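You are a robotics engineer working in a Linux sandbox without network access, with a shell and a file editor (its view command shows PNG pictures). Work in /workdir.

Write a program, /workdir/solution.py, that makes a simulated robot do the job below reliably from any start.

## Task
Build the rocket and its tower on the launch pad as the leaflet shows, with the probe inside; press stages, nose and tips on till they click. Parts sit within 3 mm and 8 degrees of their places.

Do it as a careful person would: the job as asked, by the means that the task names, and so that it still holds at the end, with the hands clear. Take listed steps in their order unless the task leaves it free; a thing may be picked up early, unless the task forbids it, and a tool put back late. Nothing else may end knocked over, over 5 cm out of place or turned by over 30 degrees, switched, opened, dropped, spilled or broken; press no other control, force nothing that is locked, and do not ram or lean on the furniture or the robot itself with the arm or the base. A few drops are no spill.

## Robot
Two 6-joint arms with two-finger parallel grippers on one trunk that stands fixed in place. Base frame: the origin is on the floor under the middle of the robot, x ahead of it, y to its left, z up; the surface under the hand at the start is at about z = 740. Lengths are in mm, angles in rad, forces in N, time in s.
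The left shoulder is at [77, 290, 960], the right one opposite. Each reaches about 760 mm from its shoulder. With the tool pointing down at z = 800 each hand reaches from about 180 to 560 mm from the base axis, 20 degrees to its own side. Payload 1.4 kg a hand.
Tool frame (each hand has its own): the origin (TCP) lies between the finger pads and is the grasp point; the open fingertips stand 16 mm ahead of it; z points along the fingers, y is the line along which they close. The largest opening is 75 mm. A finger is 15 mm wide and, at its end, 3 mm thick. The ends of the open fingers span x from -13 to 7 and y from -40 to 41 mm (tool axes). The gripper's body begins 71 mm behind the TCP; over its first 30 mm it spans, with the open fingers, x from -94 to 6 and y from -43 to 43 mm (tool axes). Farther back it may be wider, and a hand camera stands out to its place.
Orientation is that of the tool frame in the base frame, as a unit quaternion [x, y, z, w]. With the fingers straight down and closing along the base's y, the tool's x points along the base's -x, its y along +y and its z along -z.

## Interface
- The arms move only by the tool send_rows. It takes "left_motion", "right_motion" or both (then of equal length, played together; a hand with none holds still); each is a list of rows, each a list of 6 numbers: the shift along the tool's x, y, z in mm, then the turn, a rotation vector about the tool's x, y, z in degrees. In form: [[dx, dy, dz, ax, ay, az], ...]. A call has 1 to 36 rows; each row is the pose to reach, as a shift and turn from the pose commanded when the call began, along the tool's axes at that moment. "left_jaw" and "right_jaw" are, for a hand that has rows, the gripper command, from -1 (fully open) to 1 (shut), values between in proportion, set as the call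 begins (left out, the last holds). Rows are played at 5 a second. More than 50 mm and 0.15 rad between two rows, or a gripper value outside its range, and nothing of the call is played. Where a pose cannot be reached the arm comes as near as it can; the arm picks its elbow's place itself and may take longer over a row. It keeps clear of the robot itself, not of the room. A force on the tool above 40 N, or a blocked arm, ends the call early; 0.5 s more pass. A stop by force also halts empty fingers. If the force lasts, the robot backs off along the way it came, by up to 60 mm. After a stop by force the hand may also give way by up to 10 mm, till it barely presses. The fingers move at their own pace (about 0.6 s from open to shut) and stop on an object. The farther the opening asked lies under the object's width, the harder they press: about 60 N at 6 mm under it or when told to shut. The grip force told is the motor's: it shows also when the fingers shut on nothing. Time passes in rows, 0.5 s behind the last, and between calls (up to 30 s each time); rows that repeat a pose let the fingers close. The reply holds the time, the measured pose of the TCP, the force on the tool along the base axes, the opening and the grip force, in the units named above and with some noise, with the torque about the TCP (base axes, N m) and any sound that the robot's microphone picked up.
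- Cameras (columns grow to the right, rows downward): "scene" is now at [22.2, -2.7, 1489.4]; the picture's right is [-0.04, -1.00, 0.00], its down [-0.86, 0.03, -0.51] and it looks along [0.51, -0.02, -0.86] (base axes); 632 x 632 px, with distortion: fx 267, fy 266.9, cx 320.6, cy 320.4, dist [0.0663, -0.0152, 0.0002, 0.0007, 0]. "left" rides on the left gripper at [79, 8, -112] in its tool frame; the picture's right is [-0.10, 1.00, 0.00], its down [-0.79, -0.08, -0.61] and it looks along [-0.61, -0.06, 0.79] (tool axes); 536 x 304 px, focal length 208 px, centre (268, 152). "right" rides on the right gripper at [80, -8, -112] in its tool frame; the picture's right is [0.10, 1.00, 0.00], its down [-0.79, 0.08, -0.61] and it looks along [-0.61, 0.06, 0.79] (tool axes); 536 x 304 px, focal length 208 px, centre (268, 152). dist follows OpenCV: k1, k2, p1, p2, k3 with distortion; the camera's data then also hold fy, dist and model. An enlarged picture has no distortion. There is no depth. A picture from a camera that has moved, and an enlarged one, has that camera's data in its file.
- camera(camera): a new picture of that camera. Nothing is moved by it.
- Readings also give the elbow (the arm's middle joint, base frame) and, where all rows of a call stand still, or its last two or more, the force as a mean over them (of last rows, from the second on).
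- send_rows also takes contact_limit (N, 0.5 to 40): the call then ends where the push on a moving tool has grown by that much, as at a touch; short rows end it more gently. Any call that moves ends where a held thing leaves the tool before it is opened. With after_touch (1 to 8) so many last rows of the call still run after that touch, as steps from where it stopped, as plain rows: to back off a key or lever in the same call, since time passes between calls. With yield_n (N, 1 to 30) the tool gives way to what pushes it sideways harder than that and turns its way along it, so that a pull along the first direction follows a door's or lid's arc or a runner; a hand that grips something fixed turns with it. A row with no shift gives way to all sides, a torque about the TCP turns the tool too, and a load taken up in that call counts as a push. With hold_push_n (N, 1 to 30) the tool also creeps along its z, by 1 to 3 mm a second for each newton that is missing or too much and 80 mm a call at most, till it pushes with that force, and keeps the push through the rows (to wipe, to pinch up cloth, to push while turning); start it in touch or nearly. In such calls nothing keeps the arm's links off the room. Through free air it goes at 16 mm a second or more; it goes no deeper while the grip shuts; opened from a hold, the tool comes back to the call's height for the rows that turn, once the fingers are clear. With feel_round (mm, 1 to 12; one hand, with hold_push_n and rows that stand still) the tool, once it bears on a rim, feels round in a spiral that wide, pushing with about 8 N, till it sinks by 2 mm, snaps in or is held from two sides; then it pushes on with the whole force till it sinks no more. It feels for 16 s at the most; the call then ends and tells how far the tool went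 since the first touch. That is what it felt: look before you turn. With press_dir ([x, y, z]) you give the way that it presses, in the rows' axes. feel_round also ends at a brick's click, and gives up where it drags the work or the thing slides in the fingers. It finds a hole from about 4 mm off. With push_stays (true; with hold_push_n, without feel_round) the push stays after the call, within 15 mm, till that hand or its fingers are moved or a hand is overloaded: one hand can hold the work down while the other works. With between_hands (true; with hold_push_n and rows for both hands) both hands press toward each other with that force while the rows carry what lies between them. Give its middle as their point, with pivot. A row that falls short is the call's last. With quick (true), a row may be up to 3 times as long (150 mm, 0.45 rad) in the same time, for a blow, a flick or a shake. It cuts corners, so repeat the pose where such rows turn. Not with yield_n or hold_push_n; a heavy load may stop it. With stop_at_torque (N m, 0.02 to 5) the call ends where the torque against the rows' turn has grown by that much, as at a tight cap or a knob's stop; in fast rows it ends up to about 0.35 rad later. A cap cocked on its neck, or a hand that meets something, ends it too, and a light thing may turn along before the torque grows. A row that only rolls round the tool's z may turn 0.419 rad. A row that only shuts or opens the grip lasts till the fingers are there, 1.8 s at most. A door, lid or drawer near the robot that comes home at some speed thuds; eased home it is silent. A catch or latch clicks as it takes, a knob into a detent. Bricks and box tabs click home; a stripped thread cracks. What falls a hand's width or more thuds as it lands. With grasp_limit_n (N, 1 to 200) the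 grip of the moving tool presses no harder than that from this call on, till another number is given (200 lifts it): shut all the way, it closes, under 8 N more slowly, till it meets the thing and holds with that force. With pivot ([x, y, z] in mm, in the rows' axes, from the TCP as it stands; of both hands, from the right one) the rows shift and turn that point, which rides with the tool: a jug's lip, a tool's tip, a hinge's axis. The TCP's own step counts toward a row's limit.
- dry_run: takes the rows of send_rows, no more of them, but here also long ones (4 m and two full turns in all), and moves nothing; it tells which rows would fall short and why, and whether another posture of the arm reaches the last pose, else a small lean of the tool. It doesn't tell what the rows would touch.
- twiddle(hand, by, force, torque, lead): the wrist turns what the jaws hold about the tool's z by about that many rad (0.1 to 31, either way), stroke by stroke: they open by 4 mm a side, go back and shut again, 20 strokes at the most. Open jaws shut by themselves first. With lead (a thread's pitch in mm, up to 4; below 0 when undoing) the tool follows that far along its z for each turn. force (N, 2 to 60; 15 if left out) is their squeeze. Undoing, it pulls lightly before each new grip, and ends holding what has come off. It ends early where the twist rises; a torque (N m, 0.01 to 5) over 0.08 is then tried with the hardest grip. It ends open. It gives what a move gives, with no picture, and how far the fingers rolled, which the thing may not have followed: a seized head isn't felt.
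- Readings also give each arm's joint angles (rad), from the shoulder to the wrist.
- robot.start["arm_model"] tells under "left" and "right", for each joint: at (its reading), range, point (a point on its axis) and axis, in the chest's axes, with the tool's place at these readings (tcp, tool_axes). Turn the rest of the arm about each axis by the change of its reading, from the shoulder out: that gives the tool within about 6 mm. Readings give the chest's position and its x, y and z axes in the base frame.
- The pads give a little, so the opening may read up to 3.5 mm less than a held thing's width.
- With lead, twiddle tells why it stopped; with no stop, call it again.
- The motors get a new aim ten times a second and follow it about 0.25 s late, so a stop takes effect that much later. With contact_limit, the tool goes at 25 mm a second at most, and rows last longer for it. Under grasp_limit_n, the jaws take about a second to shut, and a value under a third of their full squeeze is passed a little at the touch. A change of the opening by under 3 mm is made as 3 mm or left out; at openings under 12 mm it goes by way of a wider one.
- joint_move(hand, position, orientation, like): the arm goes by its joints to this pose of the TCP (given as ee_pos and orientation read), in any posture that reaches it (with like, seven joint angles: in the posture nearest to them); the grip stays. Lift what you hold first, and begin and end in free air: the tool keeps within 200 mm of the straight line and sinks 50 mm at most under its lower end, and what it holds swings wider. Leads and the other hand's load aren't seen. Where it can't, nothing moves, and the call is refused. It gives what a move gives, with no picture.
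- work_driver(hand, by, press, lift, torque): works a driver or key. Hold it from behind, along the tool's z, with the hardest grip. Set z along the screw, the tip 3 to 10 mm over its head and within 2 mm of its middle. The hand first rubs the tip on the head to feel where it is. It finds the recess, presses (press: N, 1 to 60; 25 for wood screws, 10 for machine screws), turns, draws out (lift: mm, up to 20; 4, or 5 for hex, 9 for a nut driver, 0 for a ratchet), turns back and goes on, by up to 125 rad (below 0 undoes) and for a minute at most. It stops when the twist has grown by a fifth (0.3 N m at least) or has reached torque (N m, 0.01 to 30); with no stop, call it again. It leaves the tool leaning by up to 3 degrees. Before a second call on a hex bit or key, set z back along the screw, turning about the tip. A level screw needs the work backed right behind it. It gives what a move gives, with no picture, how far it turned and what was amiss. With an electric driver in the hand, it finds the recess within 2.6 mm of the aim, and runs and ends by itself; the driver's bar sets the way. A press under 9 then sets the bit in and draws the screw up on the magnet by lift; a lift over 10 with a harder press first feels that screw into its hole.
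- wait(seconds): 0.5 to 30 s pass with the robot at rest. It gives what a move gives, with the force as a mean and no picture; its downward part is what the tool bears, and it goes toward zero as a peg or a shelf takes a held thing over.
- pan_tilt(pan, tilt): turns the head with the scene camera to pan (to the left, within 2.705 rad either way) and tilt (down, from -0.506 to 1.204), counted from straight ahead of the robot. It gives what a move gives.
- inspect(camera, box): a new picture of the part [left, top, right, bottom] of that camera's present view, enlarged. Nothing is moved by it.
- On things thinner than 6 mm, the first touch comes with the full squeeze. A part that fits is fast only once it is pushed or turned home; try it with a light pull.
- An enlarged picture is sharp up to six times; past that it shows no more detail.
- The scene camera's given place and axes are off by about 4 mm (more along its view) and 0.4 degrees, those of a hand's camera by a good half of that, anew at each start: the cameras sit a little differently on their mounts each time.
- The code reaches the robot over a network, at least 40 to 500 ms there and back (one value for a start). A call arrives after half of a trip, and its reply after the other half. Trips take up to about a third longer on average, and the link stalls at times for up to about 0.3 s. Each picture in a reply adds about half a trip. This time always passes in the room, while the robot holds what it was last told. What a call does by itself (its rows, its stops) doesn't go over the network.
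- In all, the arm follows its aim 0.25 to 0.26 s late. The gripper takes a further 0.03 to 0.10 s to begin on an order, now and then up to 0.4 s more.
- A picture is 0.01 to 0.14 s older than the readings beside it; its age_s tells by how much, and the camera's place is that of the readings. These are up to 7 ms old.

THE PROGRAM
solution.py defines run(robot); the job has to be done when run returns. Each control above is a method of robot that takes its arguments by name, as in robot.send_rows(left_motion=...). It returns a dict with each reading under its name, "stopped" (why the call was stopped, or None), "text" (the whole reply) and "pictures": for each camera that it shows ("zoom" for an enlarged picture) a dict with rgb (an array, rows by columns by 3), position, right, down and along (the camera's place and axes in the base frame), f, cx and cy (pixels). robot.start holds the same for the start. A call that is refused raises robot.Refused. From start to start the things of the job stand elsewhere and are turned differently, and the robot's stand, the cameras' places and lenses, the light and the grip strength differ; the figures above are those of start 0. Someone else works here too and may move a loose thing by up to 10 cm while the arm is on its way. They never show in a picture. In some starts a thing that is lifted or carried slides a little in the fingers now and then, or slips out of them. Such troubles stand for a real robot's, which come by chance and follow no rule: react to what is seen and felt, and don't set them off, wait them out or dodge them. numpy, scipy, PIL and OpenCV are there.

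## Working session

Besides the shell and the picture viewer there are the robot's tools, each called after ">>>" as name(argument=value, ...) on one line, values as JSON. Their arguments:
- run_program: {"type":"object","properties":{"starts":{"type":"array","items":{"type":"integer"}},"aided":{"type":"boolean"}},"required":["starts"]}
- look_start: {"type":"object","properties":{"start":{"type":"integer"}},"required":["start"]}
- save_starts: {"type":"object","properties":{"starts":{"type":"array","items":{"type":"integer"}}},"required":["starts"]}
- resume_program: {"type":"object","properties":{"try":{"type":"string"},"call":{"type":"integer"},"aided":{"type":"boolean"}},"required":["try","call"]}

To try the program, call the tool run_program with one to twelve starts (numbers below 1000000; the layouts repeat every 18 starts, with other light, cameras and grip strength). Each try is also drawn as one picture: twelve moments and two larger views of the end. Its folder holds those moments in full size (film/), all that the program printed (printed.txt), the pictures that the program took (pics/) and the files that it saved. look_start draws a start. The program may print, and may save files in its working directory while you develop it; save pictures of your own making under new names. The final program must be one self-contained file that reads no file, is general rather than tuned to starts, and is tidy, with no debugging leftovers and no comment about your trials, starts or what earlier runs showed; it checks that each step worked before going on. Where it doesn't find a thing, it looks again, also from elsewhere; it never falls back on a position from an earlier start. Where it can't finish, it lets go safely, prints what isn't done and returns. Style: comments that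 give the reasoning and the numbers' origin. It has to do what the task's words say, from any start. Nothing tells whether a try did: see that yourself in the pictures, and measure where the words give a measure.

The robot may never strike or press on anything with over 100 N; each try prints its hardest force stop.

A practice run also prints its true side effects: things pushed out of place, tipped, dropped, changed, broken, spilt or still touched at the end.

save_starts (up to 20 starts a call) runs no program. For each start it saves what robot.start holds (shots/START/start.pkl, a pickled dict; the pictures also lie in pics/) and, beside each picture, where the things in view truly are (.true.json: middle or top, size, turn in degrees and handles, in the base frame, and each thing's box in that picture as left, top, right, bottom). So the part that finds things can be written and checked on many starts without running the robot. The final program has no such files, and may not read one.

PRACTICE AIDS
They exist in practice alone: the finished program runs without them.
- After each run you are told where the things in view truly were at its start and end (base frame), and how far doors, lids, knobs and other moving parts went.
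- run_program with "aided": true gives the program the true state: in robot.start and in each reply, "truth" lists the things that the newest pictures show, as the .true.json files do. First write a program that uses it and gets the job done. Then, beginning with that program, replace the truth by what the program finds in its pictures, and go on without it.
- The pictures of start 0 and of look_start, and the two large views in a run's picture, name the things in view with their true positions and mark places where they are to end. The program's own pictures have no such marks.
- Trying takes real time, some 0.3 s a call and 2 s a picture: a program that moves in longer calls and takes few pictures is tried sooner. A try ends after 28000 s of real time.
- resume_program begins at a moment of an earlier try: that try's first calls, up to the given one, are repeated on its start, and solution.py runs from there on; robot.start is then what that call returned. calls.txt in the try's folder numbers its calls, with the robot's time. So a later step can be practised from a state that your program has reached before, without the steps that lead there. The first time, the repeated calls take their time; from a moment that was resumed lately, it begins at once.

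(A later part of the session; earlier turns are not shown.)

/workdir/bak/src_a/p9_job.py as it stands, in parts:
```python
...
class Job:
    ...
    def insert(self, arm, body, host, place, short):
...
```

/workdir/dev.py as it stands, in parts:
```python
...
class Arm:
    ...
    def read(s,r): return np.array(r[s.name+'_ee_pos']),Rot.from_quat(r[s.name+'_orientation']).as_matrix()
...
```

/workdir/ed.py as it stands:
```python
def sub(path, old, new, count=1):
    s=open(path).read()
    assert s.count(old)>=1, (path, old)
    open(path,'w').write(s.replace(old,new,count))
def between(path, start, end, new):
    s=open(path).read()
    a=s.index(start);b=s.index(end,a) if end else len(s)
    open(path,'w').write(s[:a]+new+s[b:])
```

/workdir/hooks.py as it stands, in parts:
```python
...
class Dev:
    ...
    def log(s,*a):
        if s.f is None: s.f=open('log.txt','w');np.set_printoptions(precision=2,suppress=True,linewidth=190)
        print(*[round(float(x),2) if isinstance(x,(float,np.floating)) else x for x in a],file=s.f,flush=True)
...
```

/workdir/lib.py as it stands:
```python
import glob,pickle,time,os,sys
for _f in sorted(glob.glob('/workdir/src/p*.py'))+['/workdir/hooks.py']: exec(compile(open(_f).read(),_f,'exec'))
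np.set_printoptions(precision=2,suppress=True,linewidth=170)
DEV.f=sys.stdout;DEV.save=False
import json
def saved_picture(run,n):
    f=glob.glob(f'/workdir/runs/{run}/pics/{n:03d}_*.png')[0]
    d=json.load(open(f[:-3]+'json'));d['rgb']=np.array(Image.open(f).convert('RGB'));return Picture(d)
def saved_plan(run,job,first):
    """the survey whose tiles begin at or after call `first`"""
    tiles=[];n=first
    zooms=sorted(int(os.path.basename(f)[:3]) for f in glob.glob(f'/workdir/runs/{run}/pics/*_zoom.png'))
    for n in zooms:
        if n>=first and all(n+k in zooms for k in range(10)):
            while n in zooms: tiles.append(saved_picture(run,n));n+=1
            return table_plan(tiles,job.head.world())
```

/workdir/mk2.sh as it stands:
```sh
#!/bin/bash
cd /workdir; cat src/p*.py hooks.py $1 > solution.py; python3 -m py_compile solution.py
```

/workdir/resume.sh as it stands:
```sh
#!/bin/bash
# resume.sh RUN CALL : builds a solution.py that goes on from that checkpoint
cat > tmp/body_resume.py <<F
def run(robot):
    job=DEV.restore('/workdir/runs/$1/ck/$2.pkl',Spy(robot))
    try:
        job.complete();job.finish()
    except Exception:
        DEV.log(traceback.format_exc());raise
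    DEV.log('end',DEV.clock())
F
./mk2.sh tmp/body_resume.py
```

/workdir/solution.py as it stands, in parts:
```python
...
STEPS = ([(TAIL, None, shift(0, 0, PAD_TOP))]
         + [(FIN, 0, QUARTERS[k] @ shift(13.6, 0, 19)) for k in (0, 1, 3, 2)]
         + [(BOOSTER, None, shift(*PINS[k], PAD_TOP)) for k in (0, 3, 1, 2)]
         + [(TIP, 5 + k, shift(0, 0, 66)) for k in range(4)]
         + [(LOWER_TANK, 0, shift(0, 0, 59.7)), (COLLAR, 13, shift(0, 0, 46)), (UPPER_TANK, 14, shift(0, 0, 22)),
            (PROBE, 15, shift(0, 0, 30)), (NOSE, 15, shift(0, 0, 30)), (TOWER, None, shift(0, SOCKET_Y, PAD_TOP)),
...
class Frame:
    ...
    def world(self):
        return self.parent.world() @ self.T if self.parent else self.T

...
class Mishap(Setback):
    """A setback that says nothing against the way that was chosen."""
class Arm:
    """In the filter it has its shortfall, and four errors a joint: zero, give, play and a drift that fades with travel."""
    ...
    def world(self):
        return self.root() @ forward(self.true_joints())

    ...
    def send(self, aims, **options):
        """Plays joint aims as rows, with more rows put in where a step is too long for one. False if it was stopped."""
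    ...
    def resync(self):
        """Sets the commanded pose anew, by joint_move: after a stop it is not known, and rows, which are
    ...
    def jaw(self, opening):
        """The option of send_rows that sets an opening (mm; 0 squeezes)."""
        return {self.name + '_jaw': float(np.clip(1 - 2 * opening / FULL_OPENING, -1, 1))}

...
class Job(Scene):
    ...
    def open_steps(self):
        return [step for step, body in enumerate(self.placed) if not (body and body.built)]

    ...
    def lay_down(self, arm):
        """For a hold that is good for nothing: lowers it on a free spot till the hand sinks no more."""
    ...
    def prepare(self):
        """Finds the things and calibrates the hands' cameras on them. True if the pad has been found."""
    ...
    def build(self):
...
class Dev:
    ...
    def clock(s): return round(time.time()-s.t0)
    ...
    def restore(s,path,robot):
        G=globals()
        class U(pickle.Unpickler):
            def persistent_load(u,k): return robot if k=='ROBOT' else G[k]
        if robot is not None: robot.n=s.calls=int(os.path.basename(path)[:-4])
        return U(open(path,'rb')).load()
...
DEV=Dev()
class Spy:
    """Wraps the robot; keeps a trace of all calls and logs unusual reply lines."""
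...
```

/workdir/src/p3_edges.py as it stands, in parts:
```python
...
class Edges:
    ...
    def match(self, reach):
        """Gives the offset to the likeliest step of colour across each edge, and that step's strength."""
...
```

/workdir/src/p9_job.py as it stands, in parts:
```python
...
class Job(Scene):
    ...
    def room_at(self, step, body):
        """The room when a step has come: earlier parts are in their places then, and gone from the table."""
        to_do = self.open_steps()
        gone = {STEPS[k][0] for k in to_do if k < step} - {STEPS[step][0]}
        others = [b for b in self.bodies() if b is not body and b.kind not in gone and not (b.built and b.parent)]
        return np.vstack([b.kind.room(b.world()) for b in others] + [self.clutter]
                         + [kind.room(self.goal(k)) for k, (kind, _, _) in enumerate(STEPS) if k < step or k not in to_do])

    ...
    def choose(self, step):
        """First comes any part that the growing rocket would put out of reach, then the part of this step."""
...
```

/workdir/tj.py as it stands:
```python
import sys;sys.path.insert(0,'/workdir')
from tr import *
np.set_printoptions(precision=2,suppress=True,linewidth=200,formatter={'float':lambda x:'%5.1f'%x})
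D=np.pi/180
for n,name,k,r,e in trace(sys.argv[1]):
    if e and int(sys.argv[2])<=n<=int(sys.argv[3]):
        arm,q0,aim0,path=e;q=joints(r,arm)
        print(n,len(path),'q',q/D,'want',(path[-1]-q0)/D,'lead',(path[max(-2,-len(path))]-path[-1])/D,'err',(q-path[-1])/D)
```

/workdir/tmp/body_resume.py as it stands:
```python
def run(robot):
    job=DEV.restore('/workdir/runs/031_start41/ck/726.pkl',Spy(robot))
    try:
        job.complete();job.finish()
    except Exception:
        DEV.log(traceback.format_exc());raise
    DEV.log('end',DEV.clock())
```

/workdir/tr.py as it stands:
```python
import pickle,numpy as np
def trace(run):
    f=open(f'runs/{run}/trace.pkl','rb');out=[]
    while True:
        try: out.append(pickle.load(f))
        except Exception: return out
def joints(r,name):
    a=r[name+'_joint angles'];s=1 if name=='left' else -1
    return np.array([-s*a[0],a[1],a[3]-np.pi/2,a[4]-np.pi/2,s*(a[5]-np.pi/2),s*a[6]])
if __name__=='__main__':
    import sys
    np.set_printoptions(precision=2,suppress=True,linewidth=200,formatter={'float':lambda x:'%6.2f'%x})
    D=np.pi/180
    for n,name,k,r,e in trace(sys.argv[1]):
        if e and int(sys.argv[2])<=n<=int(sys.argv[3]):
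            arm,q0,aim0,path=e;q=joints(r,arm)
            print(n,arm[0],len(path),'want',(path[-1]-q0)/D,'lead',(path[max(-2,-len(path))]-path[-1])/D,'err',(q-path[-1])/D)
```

```bash
cd /workdir; sed -n '/call 91$/,/call 116$/p' runs/040_start80/log.txt | grep "hover\|err" | cut -c1-110; python3 tj.py 040_start80 95 106 | cut -c1-190; cat > tmp/hov.py <<'E'
import sys,re,glob,collections
C=collections.defaultdict(list)
for f in sorted(glob.glob('/workdir/runs/%s*/log.txt'%sys.argv[1])):
    kind=None;h=0
    for l in open(f):
        m=re.match(r'== step \d+ deliver (.*) (left|right) cost',l)
        if m: kind=m.group(1)
        if 'hover' in l: h+=1
        elif ('landed' in l or 'SETBACK' in l) and h: C[kind].append(h);h=0
for k,v in C.items(): print(k,len(v),'mean %.1f'%(sum(v)/len(v)),'>=14:',sum(x>=14 for x in v),'18:',sum(x>=18 for x in v))
E
python3 tmp/hov.py 040
```

```text
      pic err tail [-1.54  1.27  0.69] tilt 1.05 1
      pic err tail [-1.39  1.32  0.58] tilt 0.85 1
    hover [-0.09 -0.66  0.25  3.    1.5 ] 1.08 False
    hover [-0.13 -0.65  0.25  3.03  1.13] 2.46 False
    hover [0.6  0.16 0.12 0.35 3.81] 3.43 False
    hover [ 0.25  0.17 -0.1   0.64  1.7 ] 3.67 False
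    hover [ 0.01  0.33 -0.09  0.55  0.85] 3.5 False
    hover [-0.16  0.39 -0.16  0.69 -0.4 ] 2.59 False
    hover [-0.04  0.56  0.09 -0.05 -0.02] 5.12 False
      pic err tail [-1.77  0.89  0.17] tilt 1.01 1
    hover [0.09 0.63 0.24 0.46 1.31] 4.27 True
    hover [ 0.24  0.72 -0.27  0.09 -0.35] 3.76 False
      pic err tail [-1.85  1.8  -0.69] tilt 1.22 1
    hover [ 0.35  0.81 -0.16  0.3   0.8 ] 3.41 True
    hover [ 0.31  0.76 -0.21  0.07 -0.44] 2.46 False
      pic err tail [-2.07  1.3  -0.15] tilt 1.16 1
    hover [ 0.45  0.85 -0.14  0.28  0.78] 1.95 True
    hover [ 0.4   0.98 -0.1  -1.4  -0.92] 1.53 False
    hover [0.66 0.38 0.36 0.41 0.25] -0.91 False
    hover [ 0.51  0.39  0.35  1.62 -2.14] 1.59 False
    hover [ 0.86  0.61  0.57  0.81 -0.91] 3.0 False
    hover [ 0.68  0.67  0.96  0.84 -1.63] -0.1 False
    hover [ 0.63  0.65  0.95  2.15 -3.52] 4.8 False
      pic err tail [-2.3   1.4   0.46] tilt 1.1 1
96 4 q [-59.5  65.4 -35.4 -36.9  38.0 -94.8] want [  0.5   0.9   0.8  -2.1   0.6   0.0] lead [ -0.0   1.6   0.5  -1.0   1.1   0.0] err [ -0.2   0.5  -0.3  -0.0  -0.5  -0.0]
97 4 q [-59.5  65.2 -35.2 -36.9  38.0 -94.8] want [  0.2  -0.4   0.0   0.0   0.0   0.0] lead [ -0.2  -2.3   0.0   0.0   0.0   0.0] err [ -0.2   0.3   0.2  -0.0  -0.0  -0.0]
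98 4 q [-59.5  65.2 -35.2 -38.0  38.3 -94.6] want [  0.2   0.0   0.0  -0.5   1.2   0.4] lead [ -0.2   0.0   0.0  -1.0   1.2   0.8] err [ -0.2   0.0   0.0  -0.5  -0.8  -0.1]
99 3 q [-59.5  65.2 -35.2 -37.7  38.6 -94.5] want [  0.2   0.0   0.0   0.5   0.8   0.2] lead [ -0.2   0.0   0.0   0.8   1.5   0.8] err [ -0.2  -0.0   0.0  -0.2  -0.6  -0.0]
100 3 q [-59.5  65.2 -35.0 -37.7  38.8 -94.4] want [  0.2   0.0   0.0   0.0   0.6   0.5] lead [ -0.2   0.0   0.0   0.0   1.7   0.8] err [ -0.2  -0.0   0.2  -0.0  -0.3  -0.4]
101 3 q [-59.5  65.2 -34.7 -37.8  39.0 -94.4] want [  0.2   0.0   0.0   0.0   0.3   0.0] lead [ -0.2   0.0   0.0   0.0   1.8   0.0] err [ -0.2  -0.0   0.3  -0.1  -0.2  -0.0]
102 3 q [-59.5  64.7 -34.1 -38.5  39.0 -94.7] want [  0.2  -0.2   0.0  -0.2   0.1  -0.2] lead [ -0.2  -2.4   0.0  -0.8   1.8  -0.7] err [ -0.2  -0.3   0.6  -0.5  -0.1  -0.1]
104 3 q [-59.5  64.7 -34.0 -38.5  39.1 -94.3] want [  0.2   0.0   0.0   0.0   0.4   0.5] lead [ -0.2   0.0   0.0   0.0   1.8   1.0] err [ -0.2  -0.0   0.1   0.1  -0.3  -0.0]
106 3 q [-59.5  64.7 -33.7 -38.7  39.0 -94.3] want [  0.2   0.0   0.0   0.0   0.3   0.0] lead [ -0.2   0.0   0.0   0.0   1.8   0.0] err [ -0.2  -0.1   0.4  -0.1  -0.3  -0.0]
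tail 13 mean 11.2 >=14: 4 18: 1
fin 53 mean 10.6 >=14: 16 18: 8
booster 48 mean 7.9 >=14: 5 18: 1
tip 48 mean 6.8 >=14: 0 18: 0
lower tank 12 mean 8.2 >=14: 2 18: 1
collar 12 mean 7.2 >=14: 0 18: 0
upper tank 11 mean 6.3 >=14: 0 18: 0
probe 10 mean 5.9 >=14: 0 18: 0
nose 10 mean 7.1 >=14: 0 18: 0
tower 10 mean 8.1 >=14: 1 18: 0
tower arm 10 mean 13.1 >=14: 4 18: 3
```

```bash
cd /workdir; cat > body_h.py <<'E'
def run(robot):
    import inspect
    job=Job(Spy(robot))
    rng=np.random.default_rng(int(robot.start['left_ee_pos'][0]*10)+int(robot.start['right_ee_pos'][1]*10)%97+SEED)
    harness(job,rng)
    try:
        if job.prepare(): build_on(job)
    except Exception:
        DEV.log(traceback.format_exc());raise
    DEV.log('end',DEV.clock())
def build_on(job):
    while True:
        job.build()
        if not (steps:=job.open_steps()): break
        step=steps[0];print('FAILED',step,STEPS[step][0].name);DEV.log('!! FAILED',step,STEPS[step][0].name)
        job.skip.add(step)
        for k,(_,below,_) in enumerate(STEPS):
            if below in job.skip: job.skip.add(k)
        for arm in job.arms:
            with contextlib.suppress(Setback):
                if arm.held: job.lay_down(arm)
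        for b in job.stock:
            if b.lost and b.kind is STEPS[step][0]: job.stock.remove(b);break
    print('drops',job.drops)
def harness(job,rng):
    import inspect
    if not hasattr(job,'skip'): job.skip=set(range(20))-set(DO);job.drops=[]
    opened=Job.open_steps;send=Arm.send
    Job.open_steps=lambda s:[k for k in opened(s) if k not in s.skip]
    Job.last_step_for=lambda s,b:([k for k in s.open_steps() if STEPS[k][0] is b.kind] or [k for k in range(20) if STEPS[k][0] is b.kind])[-1]
    def sender(arm,aims,**options):
        body=arm.held;step=(job.open_steps() or [0])[0]
        if (body and len(aims)>12 and arm.sound and inspect.stack()[2].function=='move' and body.kind is STEPS[step][0] and job.drops.count(step)<DO[step]
                and body.world()[2,2]>.97):
            job.drops.append(step);k=int(rng.integers(3,6));job.moves[step]=0
            off=np.r_[0,0,0,rng.uniform(-.35,.35,2),0]
            aims=np.array(aims[:k+3])+np.minimum(np.arange(1,k+4)/k,1)[:,None]**2*off
            send(arm,aims[:k]);DEV.log('== DROP',body.kind.name,body.world()[:3,3],'call',DEV.calls)
            send(arm,aims[k:k+3],**arm.jaw(arm.opening+10))
            arm.aim,arm.in_step=arm.q,False;arm.resync();arm.slipped=True
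            raise Mishap(f'DROP {body.kind.name}')
        return send(arm,aims,**options)
    Arm.send=sender
E
cat > mkh.sh <<'E'
#!/bin/bash
# mkh.sh SEED "{step:drops,...}"
cd /workdir; (cat body_h.py; echo "SEED=$1;DO=$2") > tmp/body_h.py; ./mk2.sh tmp/body_h.py
E
cat > resumeh.sh <<'E'
#!/bin/bash
# resumeh.sh RUN CALL : like resume.sh, for a run of the drop harness
cd /workdir; (cat body_h.py; tail -1 runs/$1/solution.py; cat <<F
def run(robot):
    job=DEV.restore('/workdir/runs/$1/ck/$2.pkl',Spy(robot))
    harness(job,np.random.default_rng(1))
    try: build_on(job)
    except Exception:
        DEV.log(traceback.format_exc());raise
    DEV.log('end',DEV.clock())
F
) > tmp/body_resume.py; ./mk2.sh tmp/body_resume.py
E
chmod +x mkh.sh resumeh.sh; ./mkh.sh 1 "{0:3,13:1}"
```

```text
(no output)
```

>>> run_program(starts=[1,2,3,4,7,8,9,10], aided=true)

```text
start 1: the program ran to its end; ended at 98 s after 31 calls; force stops 0; side effects: none; picture: runs/041_start1/film.png
truly, at the start (base frame, mm): rocket tail middle [572.0, 213.0, 774.0], turned 104.0 degrees; rocket fin middle [257.0, -30.0, 766.0], turned 3.0 degrees; rocket fin middle [259.0, -66.0, 766.0], turned 3.0 degrees; rocket fin middle [261.0, -102.0, 766.0], turned 3.0 degrees; rocket fin middle [262.0, -138.0, 766.0], turned 3.0 degrees; space probe middle [321.0, 286.0, 755.0], turned 7.0 degrees; side booster middle [591.0, 21.0, 777.0], turned 64.0 degrees; side booster middle [365.0, -322.0, 777.0], turned -29.0 degrees; side booster middle [465.0, -183.0, 777.0], turned 54.0 degrees; side booster middle [349.0, -235.0, 777.0], turned 104.0 degrees; launch tower middle [389.0, 141.0, 817.0], turned -123.0 degrees; tower arm middle [500.0, -271.0, 746.0], turned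 -80.0 degrees; lower tank middle [323.0, 206.0, 767.0], turned -141.0 degrees; tapered collar middle [483.0, 237.0, 755.0], turned 127.0 degrees; upper tank middle [367.0, 403.0, 759.0], turned -17.0 degrees; nose cone middle [579.0, -71.0, 758.0], turned -125.0 degrees
truly, at the end (base frame, mm): rocket tail middle [572.0, 213.0, 774.0], turned 104.0 degrees; rocket fin middle [257.0, -30.0, 766.0], turned 3.0 degrees; rocket fin middle [259.0, -66.0, 766.0], turned 3.0 degrees; rocket fin middle [261.0, -102.0, 766.0], turned 3.0 degrees; rocket fin middle [262.0, -138.0, 766.0], turned 3.0 degrees; space probe middle [321.0, 286.0, 755.0], turned 7.0 degrees; side booster middle [591.0, 21.0, 777.0], turned 64.0 degrees; side booster middle [365.0, -322.0, 777.0], turned -29.0 degrees; side booster middle [465.0, -183.0, 777.0], turned 54.0 degrees; side booster middle [349.0, -235.0, 777.0], turned 104.0 degrees; launch tower middle [389.0, 141.0, 817.0], turned -123.0 degrees; tower arm middle [500.0, -271.0, 746.0], turned -80.0 degrees; lower tank middle [323.0, 206.0, 767.0], turned -141.0 degrees; tapered collar middle [483.0, 237.0, 755.0], turned 127.0 degrees; upper tank middle [367.0, 403.0, 759.0], turned -17.0 degrees; nose cone middle [579.0, -71.0, 758.0], turned -125.0 degrees
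Setback: no way is found to fit the tail
Setback: no way is found to fit the tail
Setback: no way is found to fit the tail
Setback: no way is found to fit the tail
FAILED 0 tail
drops []

start 2: the program ran to its end; ended at 87 s after 31 calls; force stops 0; side effects: none; picture: runs/041_start2/film.png
truly, at the start (base frame, mm): rocket tail middle [414.0, 274.0, 774.0], turned -117.0 degrees; rocket fin middle [388.0, 50.0, 766.0], turned 5.0 degrees; rocket fin middle [391.0, 14.0, 766.0], turned 5.0 degrees; rocket fin middle [395.0, -22.0, 766.0], turned 5.0 degrees; rocket fin middle [398.0, -58.0, 766.0], turned 5.0 degrees; space probe middle [571.0, 379.0, 755.0], turned -130.0 degrees; side booster middle [442.0, 187.0, 777.0], turned -172.0 degrees; side booster middle [478.0, -358.0, 777.0], turned -128.0 degrees; side booster middle [629.0, -155.0, 777.0], turned 139.0 degrees; side booster middle [439.0, -185.0, 777.0], turned 38.0 degrees; launch tower middle [604.0, 164.0, 817.0], turned -110.0 degrees; tower arm middle [514.0, -181.0, 746.0], turned -143.0 degrees; lower tank middle [579.0, 248.0, 767.0], turned 119.0 degrees; tapered collar middle [372.0, 355.0, 755.0], turned 100.0 degrees; upper tank middle [373.0, 174.0, 759.0], turned 162.0 degrees; nose cone middle [629.0, 362.0, 758.0], turned -114.0 degrees
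truly, at the end (base frame, mm): rocket tail middle [414.0, 274.0, 774.0], turned -117.0 degrees; rocket fin middle [388.0, 50.0, 766.0], turned 5.0 degrees; rocket fin middle [391.0, 14.0, 766.0], turned 5.0 degrees; rocket fin middle [395.0, -22.0, 766.0], turned 5.0 degrees; rocket fin middle [398.0, -58.0, 766.0], turned 5.0 degrees; space probe middle [571.0, 379.0, 755.0], turned -130.0 degrees; side booster middle [442.0, 187.0, 777.0], turned -172.0 degrees; side booster middle [478.0, -358.0, 777.0], turned -128.0 degrees; side booster middle [629.0, -155.0, 777.0], turned 139.0 degrees; side booster middle [439.0, -185.0, 777.0], turned 38.0 degrees; launch tower middle [604.0, 164.0, 817.0], turned -110.0 degrees; tower arm middle [514.0, -181.0, 746.0], turned -143.0 degrees; lower tank middle [579.0, 248.0, 767.0], turned 119.0 degrees; tapered collar middle [372.0, 355.0, 755.0], turned 100.0 degrees; upper tank middle [373.0, 174.0, 759.0], turned 162.0 degrees; nose cone middle [629.0, 362.0, 758.0], turned -114.0 degrees
Setback: no way is found to fit the tail
Setback: no way is found to fit the tail
Setback: no way is found to fit the tail
Setback: no way is found to fit the tail
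FAILED 0 tail
drops []

start 3: the program ran to its end; ended at 95 s after 32 calls; force stops 0; side effects: none; picture: runs/041_start3/film.png
truly, at the start (base frame, mm): rocket tail middle [393.0, 367.0, 774.0], turned 170.0 degrees; rocket fin middle [359.0, -21.0, 766.0], turned 9.0 degrees; rocket fin middle [365.0, -56.0, 766.0], turned 9.0 degrees; rocket fin middle [370.0, -92.0, 766.0], turned 9.0 degrees; rocket fin middle [376.0, -128.0, 766.0], turned 9.0 degrees; space probe middle [414.0, 128.0, 755.0], turned 142.0 degrees; side booster middle [428.0, -266.0, 777.0], turned 51.0 degrees; side booster middle [621.0, -9.0, 777.0], turned -119.0 degrees; side booster middle [357.0, -266.0, 777.0], turned 15.0 degrees; side booster middle [394.0, -332.0, 777.0], turned 106.0 degrees; launch tower middle [607.0, 119.0, 817.0], turned -114.0 degrees; tower arm middle [543.0, -222.0, 746.0], turned -34.0 degrees; lower tank middle [576.0, 392.0, 767.0], turned -126.0 degrees; tapered collar middle [320.0, 121.0, 755.0], turned -90.0 degrees; upper tank middle [628.0, 179.0, 759.0], turned 27.0 degrees; nose cone middle [507.0, 156.0, 758.0], turned -142.0 degrees
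truly, at the end (base frame, mm): rocket tail middle [393.0, 367.0, 774.0], turned 170.0 degrees; rocket fin middle [359.0, -21.0, 766.0], turned 9.0 degrees; rocket fin middle [365.0, -56.0, 766.0], turned 9.0 degrees; rocket fin middle [370.0, -92.0, 766.0], turned 9.0 degrees; rocket fin middle [376.0, -128.0, 766.0], turned 9.0 degrees; space probe middle [414.0, 128.0, 755.0], turned 142.0 degrees; side booster middle [428.0, -266.0, 777.0], turned 51.0 degrees; side booster middle [621.0, -9.0, 777.0], turned -119.0 degrees; side booster middle [357.0, -266.0, 777.0], turned 15.0 degrees; side booster middle [394.0, -332.0, 777.0], turned 106.0 degrees; launch tower middle [607.0, 119.0, 817.0], turned -114.0 degrees; tower arm middle [543.0, -222.0, 746.0], turned -34.0 degrees; lower tank middle [576.0, 392.0, 767.0], turned -126.0 degrees; tapered collar middle [320.0, 121.0, 755.0], turned -90.0 degrees; upper tank middle [628.0, 179.0, 759.0], turned 27.0 degrees; nose cone middle [507.0, 156.0, 758.0], turned -142.0 degrees
Setback: no way is found to fit the tail
Setback: no way is found to fit the tail
Setback: no way is found to fit the tail
Setback: no way is found to fit the tail
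FAILED 0 tail
drops []

start 4: the program ran to its end; ended at 96 s after 31 calls; force stops 0; side effects: none; picture: runs/041_start4/film.png
truly, at the start (base frame, mm): rocket tail middle [303.0, 76.0, 774.0], turned 105.0 degrees; rocket fin middle [211.0, -80.0, 766.0], turned 8.0 degrees; rocket fin middle [217.0, -116.0, 766.0], turned 8.0 degrees; rocket fin middle [222.0, -152.0, 766.0], turned 8.0 degrees; rocket fin middle [227.0, -187.0, 766.0], turned 8.0 degrees; space probe middle [498.0, 254.0, 755.0], turned 124.0 degrees; side booster middle [301.0, -201.0, 777.0], turned 129.0 degrees; side booster middle [476.0, -265.0, 777.0], turned 67.0 degrees; side booster middle [403.0, -586.0, 777.0], turned -76.0 degrees; side booster middle [242.0, -372.0, 777.0], turned 133.0 degrees; launch tower middle [482.0, 74.0, 817.0], turned -118.0 degrees; tower arm middle [401.0, -269.0, 746.0], turned 139.0 degrees; lower tank middle [378.0, 111.0, 767.0], turned 15.0 degrees; tapered collar middle [301.0, 284.0, 755.0], turned 54.0 degrees; upper tank middle [290.0, 156.0, 759.0], turned 176.0 degrees; nose cone middle [295.0, -11.0, 758.0], turned -58.0 degrees
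truly, at the end (base frame, mm): rocket tail middle [303.0, 76.0, 774.0], turned 105.0 degrees; rocket fin middle [211.0, -80.0, 766.0], turned 8.0 degrees; rocket fin middle [217.0, -116.0, 766.0], turned 8.0 degrees; rocket fin middle [222.0, -152.0, 766.0], turned 8.0 degrees; rocket fin middle [227.0, -187.0, 766.0], turned 8.0 degrees; space probe middle [498.0, 254.0, 755.0], turned 124.0 degrees; side booster middle [301.0, -201.0, 777.0], turned 129.0 degrees; side booster middle [476.0, -265.0, 777.0], turned 67.0 degrees; side booster middle [403.0, -586.0, 777.0], turned -76.0 degrees; side booster middle [242.0, -372.0, 777.0], turned 133.0 degrees; launch tower middle [482.0, 74.0, 817.0], turned -118.0 degrees; tower arm middle [401.0, -269.0, 746.0], turned 139.0 degrees; lower tank middle [378.0, 111.0, 767.0], turned 15.0 degrees; tapered collar middle [301.0, 284.0, 755.0], turned 54.0 degrees; upper tank middle [290.0, 156.0, 759.0], turned 176.0 degrees; nose cone middle [295.0, -11.0, 758.0], turned -58.0 degrees
Setback: no way is found to fit the tail
Setback: no way is found to fit the tail
Setback: no way is found to fit the tail
Setback: no way is found to fit the tail
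FAILED 0 tail
drops []

start 7: the program ran to its end; ended at 100 s after 31 calls; force stops 0; side effects: none; picture: runs/041_start7/film.png
truly, at the start (base frame, mm): rocket tail middle [307.0, 127.0, 774.0], turned -125.0 degrees; rocket fin middle [214.0, 12.0, 766.0], turned 34.0 degrees; rocket fin middle [234.0, -18.0, 766.0], turned 34.0 degrees; rocket fin middle [254.0, -48.0, 766.0], turned 34.0 degrees; rocket fin middle [273.0, -78.0, 766.0], turned 34.0 degrees; space probe middle [534.0, 118.0, 755.0], turned 82.0 degrees; side booster middle [363.0, -201.0, 777.0], turned -5.0 degrees; side booster middle [453.0, -246.0, 777.0], turned 166.0 degrees; side booster middle [206.0, -229.0, 777.0], turned 85.0 degrees; side booster middle [524.0, -148.0, 777.0], turned 32.0 degrees; launch tower middle [484.0, 162.0, 817.0], turned -116.0 degrees; tower arm middle [525.0, -350.0, 746.0], turned -115.0 degrees; lower tank middle [401.0, 115.0, 767.0], turned 74.0 degrees; tapered collar middle [520.0, 283.0, 755.0], turned -177.0 degrees; upper tank middle [261.0, 321.0, 759.0], turned 170.0 degrees; nose cone middle [535.0, -54.0, 758.0], turned 98.0 degrees
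truly, at the end (base frame, mm): rocket tail middle [307.0, 127.0, 774.0], turned -125.0 degrees; rocket fin middle [214.0, 12.0, 766.0], turned 34.0 degrees; rocket fin middle [234.0, -18.0, 766.0], turned 34.0 degrees; rocket fin middle [254.0, -48.0, 766.0], turned 34.0 degrees; rocket fin middle [273.0, -78.0, 766.0], turned 34.0 degrees; space probe middle [534.0, 118.0, 755.0], turned 82.0 degrees; side booster middle [363.0, -201.0, 777.0], turned -5.0 degrees; side booster middle [453.0, -246.0, 777.0], turned 166.0 degrees; side booster middle [206.0, -229.0, 777.0], turned 85.0 degrees; side booster middle [524.0, -148.0, 777.0], turned 32.0 degrees; launch tower middle [484.0, 162.0, 817.0], turned -116.0 degrees; tower arm middle [525.0, -350.0, 746.0], turned -115.0 degrees; lower tank middle [401.0, 115.0, 767.0], turned 74.0 degrees; tapered collar middle [520.0, 283.0, 755.0], turned -177.0 degrees; upper tank middle [261.0, 321.0, 759.0], turned 170.0 degrees; nose cone middle [535.0, -54.0, 758.0], turned 98.0 degrees
Setback: no way is found to fit the tail
Setback: no way is found to fit the tail
Setback: no way is found to fit the tail
Setback: no way is found to fit the tail
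FAILED 0 tail
drops []

start 8: the program ran to its end; ended at 93 s after 31 calls; force stops 0; side effects: none; picture: runs/041_start8/film.png
truly, at the start (base frame, mm): rocket tail middle [350.0, 298.0, 774.0], turned -97.0 degrees; rocket fin middle [301.0, 18.0, 766.0], turned 13.0 degrees; rocket fin middle [309.0, -17.0, 766.0], turned 13.0 degrees; rocket fin middle [317.0, -52.0, 766.0], turned 13.0 degrees; rocket fin middle [325.0, -87.0, 766.0], turned 13.0 degrees; space probe middle [252.0, 257.0, 755.0], turned -45.0 degrees; side booster middle [336.0, -185.0, 777.0], turned -150.0 degrees; side booster middle [401.0, -259.0, 777.0], turned -175.0 degrees; side booster middle [273.0, -299.0, 777.0], turned -62.0 degrees; side booster middle [392.0, -360.0, 777.0], turned -156.0 degrees; launch tower middle [473.0, 121.0, 817.0], turned -74.0 degrees; tower arm middle [503.0, -315.0, 746.0], turned 172.0 degrees; lower tank middle [447.0, 206.0, 767.0], turned -26.0 degrees; tapered collar middle [394.0, 417.0, 755.0], turned -51.0 degrees; upper tank middle [552.0, 228.0, 759.0], turned 160.0 degrees; nose cone middle [539.0, 125.0, 758.0], turned 131.0 degrees
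truly, at the end (base frame, mm): rocket tail middle [350.0, 298.0, 774.0], turned -97.0 degrees; rocket fin middle [301.0, 18.0, 766.0], turned 13.0 degrees; rocket fin middle [309.0, -17.0, 766.0], turned 13.0 degrees; rocket fin middle [317.0, -52.0, 766.0], turned 13.0 degrees; rocket fin middle [325.0, -87.0, 766.0], turned 13.0 degrees; space probe middle [252.0, 257.0, 755.0], turned -45.0 degrees; side booster middle [336.0, -185.0, 777.0], turned -150.0 degrees; side booster middle [401.0, -259.0, 777.0], turned -175.0 degrees; side booster middle [273.0, -299.0, 777.0], turned -62.0 degrees; side booster middle [392.0, -360.0, 777.0], turned -156.0 degrees; launch tower middle [473.0, 121.0, 817.0], turned -74.0 degrees; tower arm middle [503.0, -315.0, 746.0], turned 172.0 degrees; lower tank middle [447.0, 206.0, 767.0], turned -26.0 degrees; tapered collar middle [394.0, 417.0, 755.0], turned -51.0 degrees; upper tank middle [552.0, 228.0, 759.0], turned 160.0 degrees; nose cone middle [539.0, 125.0, 758.0], turned 131.0 degrees
Setback: no way is found to fit the tail
Setback: no way is found to fit the tail
Setback: no way is found to fit the tail
Setback: no way is found to fit the tail
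FAILED 0 tail
drops []

start 9: the program ran to its end; ended at 92 s after 30 calls; force stops 0; side effects: none; picture: runs/041_start9/film.png
truly, at the start (base frame, mm): rocket tail middle [698.0, 159.0, 774.0], turned -31.0 degrees; rocket fin middle [381.0, 99.0, 766.0], turned 6.0 degrees; rocket fin middle [385.0, 64.0, 766.0], turned 6.0 degrees; rocket fin middle [389.0, 28.0, 766.0], turned 6.0 degrees; rocket fin middle [393.0, -8.0, 766.0], turned 6.0 degrees; space probe middle [455.0, 126.0, 755.0], turned 95.0 degrees; side booster middle [425.0, -164.0, 777.0], turned -119.0 degrees; side booster middle [429.0, -416.0, 777.0], turned 16.0 degrees; side booster middle [470.0, -320.0, 777.0], turned 97.0 degrees; side booster middle [521.0, -352.0, 777.0], turned 92.0 degrees; launch tower middle [564.0, 237.0, 817.0], turned -97.0 degrees; tower arm middle [525.0, -103.0, 746.0], turned 8.0 degrees; lower tank middle [666.0, 332.0, 767.0], turned -98.0 degrees; tapered collar middle [442.0, 388.0, 755.0], turned 33.0 degrees; upper tank middle [324.0, 170.0, 759.0], turned 5.0 degrees; nose cone middle [391.0, 250.0, 758.0], turned 163.0 degrees
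truly, at the end (base frame, mm): rocket tail middle [698.0, 159.0, 774.0], turned -31.0 degrees; rocket fin middle [381.0, 99.0, 766.0], turned 6.0 degrees; rocket fin middle [385.0, 64.0, 766.0], turned 6.0 degrees; rocket fin middle [389.0, 28.0, 766.0], turned 6.0 degrees; rocket fin middle [393.0, -8.0, 766.0], turned 6.0 degrees; space probe middle [455.0, 126.0, 755.0], turned 95.0 degrees; side booster middle [425.0, -164.0, 777.0], turned -119.0 degrees; side booster middle [429.0, -416.0, 777.0], turned 16.0 degrees; side booster middle [470.0, -320.0, 777.0], turned 97.0 degrees; side booster middle [521.0, -352.0, 777.0], turned 92.0 degrees; launch tower middle [564.0, 237.0, 817.0], turned -97.0 degrees; tower arm middle [525.0, -103.0, 746.0], turned 8.0 degrees; lower tank middle [666.0, 332.0, 767.0], turned -98.0 degrees; tapered collar middle [442.0, 388.0, 755.0], turned 33.0 degrees; upper tank middle [324.0, 170.0, 759.0], turned 5.0 degrees; nose cone middle [391.0, 250.0, 758.0], turned 163.0 degrees
Setback: no way is found to fit the tail
Setback: no way is found to fit the tail
Setback: no way is found to fit the tail
Setback: no way is found to fit the tail
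FAILED 0 tail
drops []

start 10: the program ran to its end; ended at 89 s after 30 calls; force stops 0; side effects: none; picture: runs/041_start10/film.png
truly, at the start (base frame, mm): rocket tail middle [424.0, 344.0, 774.0], turned 56.0 degrees; rocket fin middle [360.0, 144.0, 766.0], turned -23.0 degrees; rocket fin middle [346.0, 111.0, 766.0], turned -23.0 degrees; rocket fin middle [332.0, 78.0, 766.0], turned -23.0 degrees; rocket fin middle [317.0, 45.0, 766.0], turned -23.0 degrees; space probe middle [624.0, 170.0, 755.0], turned 123.0 degrees; side booster middle [496.0, -276.0, 777.0], turned -25.0 degrees; side booster middle [506.0, -76.0, 777.0], turned -118.0 degrees; side booster middle [577.0, -124.0, 777.0], turned 39.0 degrees; side booster middle [333.0, -120.0, 777.0], turned -86.0 degrees; launch tower middle [456.0, 200.0, 817.0], turned -109.0 degrees; tower arm middle [523.0, -187.0, 746.0], turned 175.0 degrees; lower tank middle [391.0, 257.0, 767.0], turned 150.0 degrees; tapered collar middle [377.0, 441.0, 755.0], turned -3.0 degrees; upper tank middle [576.0, 283.0, 759.0], turned -108.0 degrees; nose cone middle [530.0, 407.0, 758.0], turned -121.0 degrees
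truly, at the end (base frame, mm): rocket tail middle [424.0, 344.0, 774.0], turned 56.0 degrees; rocket fin middle [360.0, 144.0, 766.0], turned -23.0 degrees; rocket fin middle [346.0, 111.0, 766.0], turned -23.0 degrees; rocket fin middle [332.0, 78.0, 766.0], turned -23.0 degrees; rocket fin middle [317.0, 45.0, 766.0], turned -23.0 degrees; space probe middle [624.0, 170.0, 755.0], turned 123.0 degrees; side booster middle [496.0, -276.0, 777.0], turned -25.0 degrees; side booster middle [506.0, -76.0, 777.0], turned -118.0 degrees; side booster middle [577.0, -124.0, 777.0], turned 39.0 degrees; side booster middle [333.0, -120.0, 777.0], turned -86.0 degrees; launch tower middle [456.0, 200.0, 817.0], turned -109.0 degrees; tower arm middle [523.0, -187.0, 746.0], turned 175.0 degrees; lower tank middle [391.0, 257.0, 767.0], turned 150.0 degrees; tapered collar middle [377.0, 441.0, 755.0], turned -3.0 degrees; upper tank middle [576.0, 283.0, 759.0], turned -108.0 degrees; nose cone middle [530.0, 407.0, 758.0], turned -121.0 degrees
Setback: no way is found to fit the tail
Setback: no way is found to fit the tail
Setback: no way is found to fit the tail
Setback: no way is found to fit the tail
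FAILED 0 tail
drops []
```

```bash
cd /workdir; cat > tmp/e.py <<'E'
import sys;sys.path.insert(0,'/workdir')
from ed import *
sub('body_h.py',"    def sender(","""    room_at=Job.room_at
    def room(s,step,body):
        skip=s.skip;s.skip={k for k in skip if k<step}
        try: return room_at(s,step,body)
        finally: s.skip=skip
    Job.room_at=room
    def sender(""")
E
python3 tmp/e.py; ./mkh.sh 1 "{0:3,13:1}"; cat > tmp/t73.py <<'E'
import sys;sys.path.insert(0,'/workdir')
from lib import *
exec(open('body_h.py').read());DO={0:3,13:1}
f=sorted(glob.glob('runs/041_start1/ck/*'))[0]
job=DEV.restore(f,None);harness(job,None);r=job.choose(0);print(r.cost,r.body.kind.name)
E
OMP_NUM_THREADS=1 python3 tmp/t73.py
```

```text
0.11719694342292994 tail
```

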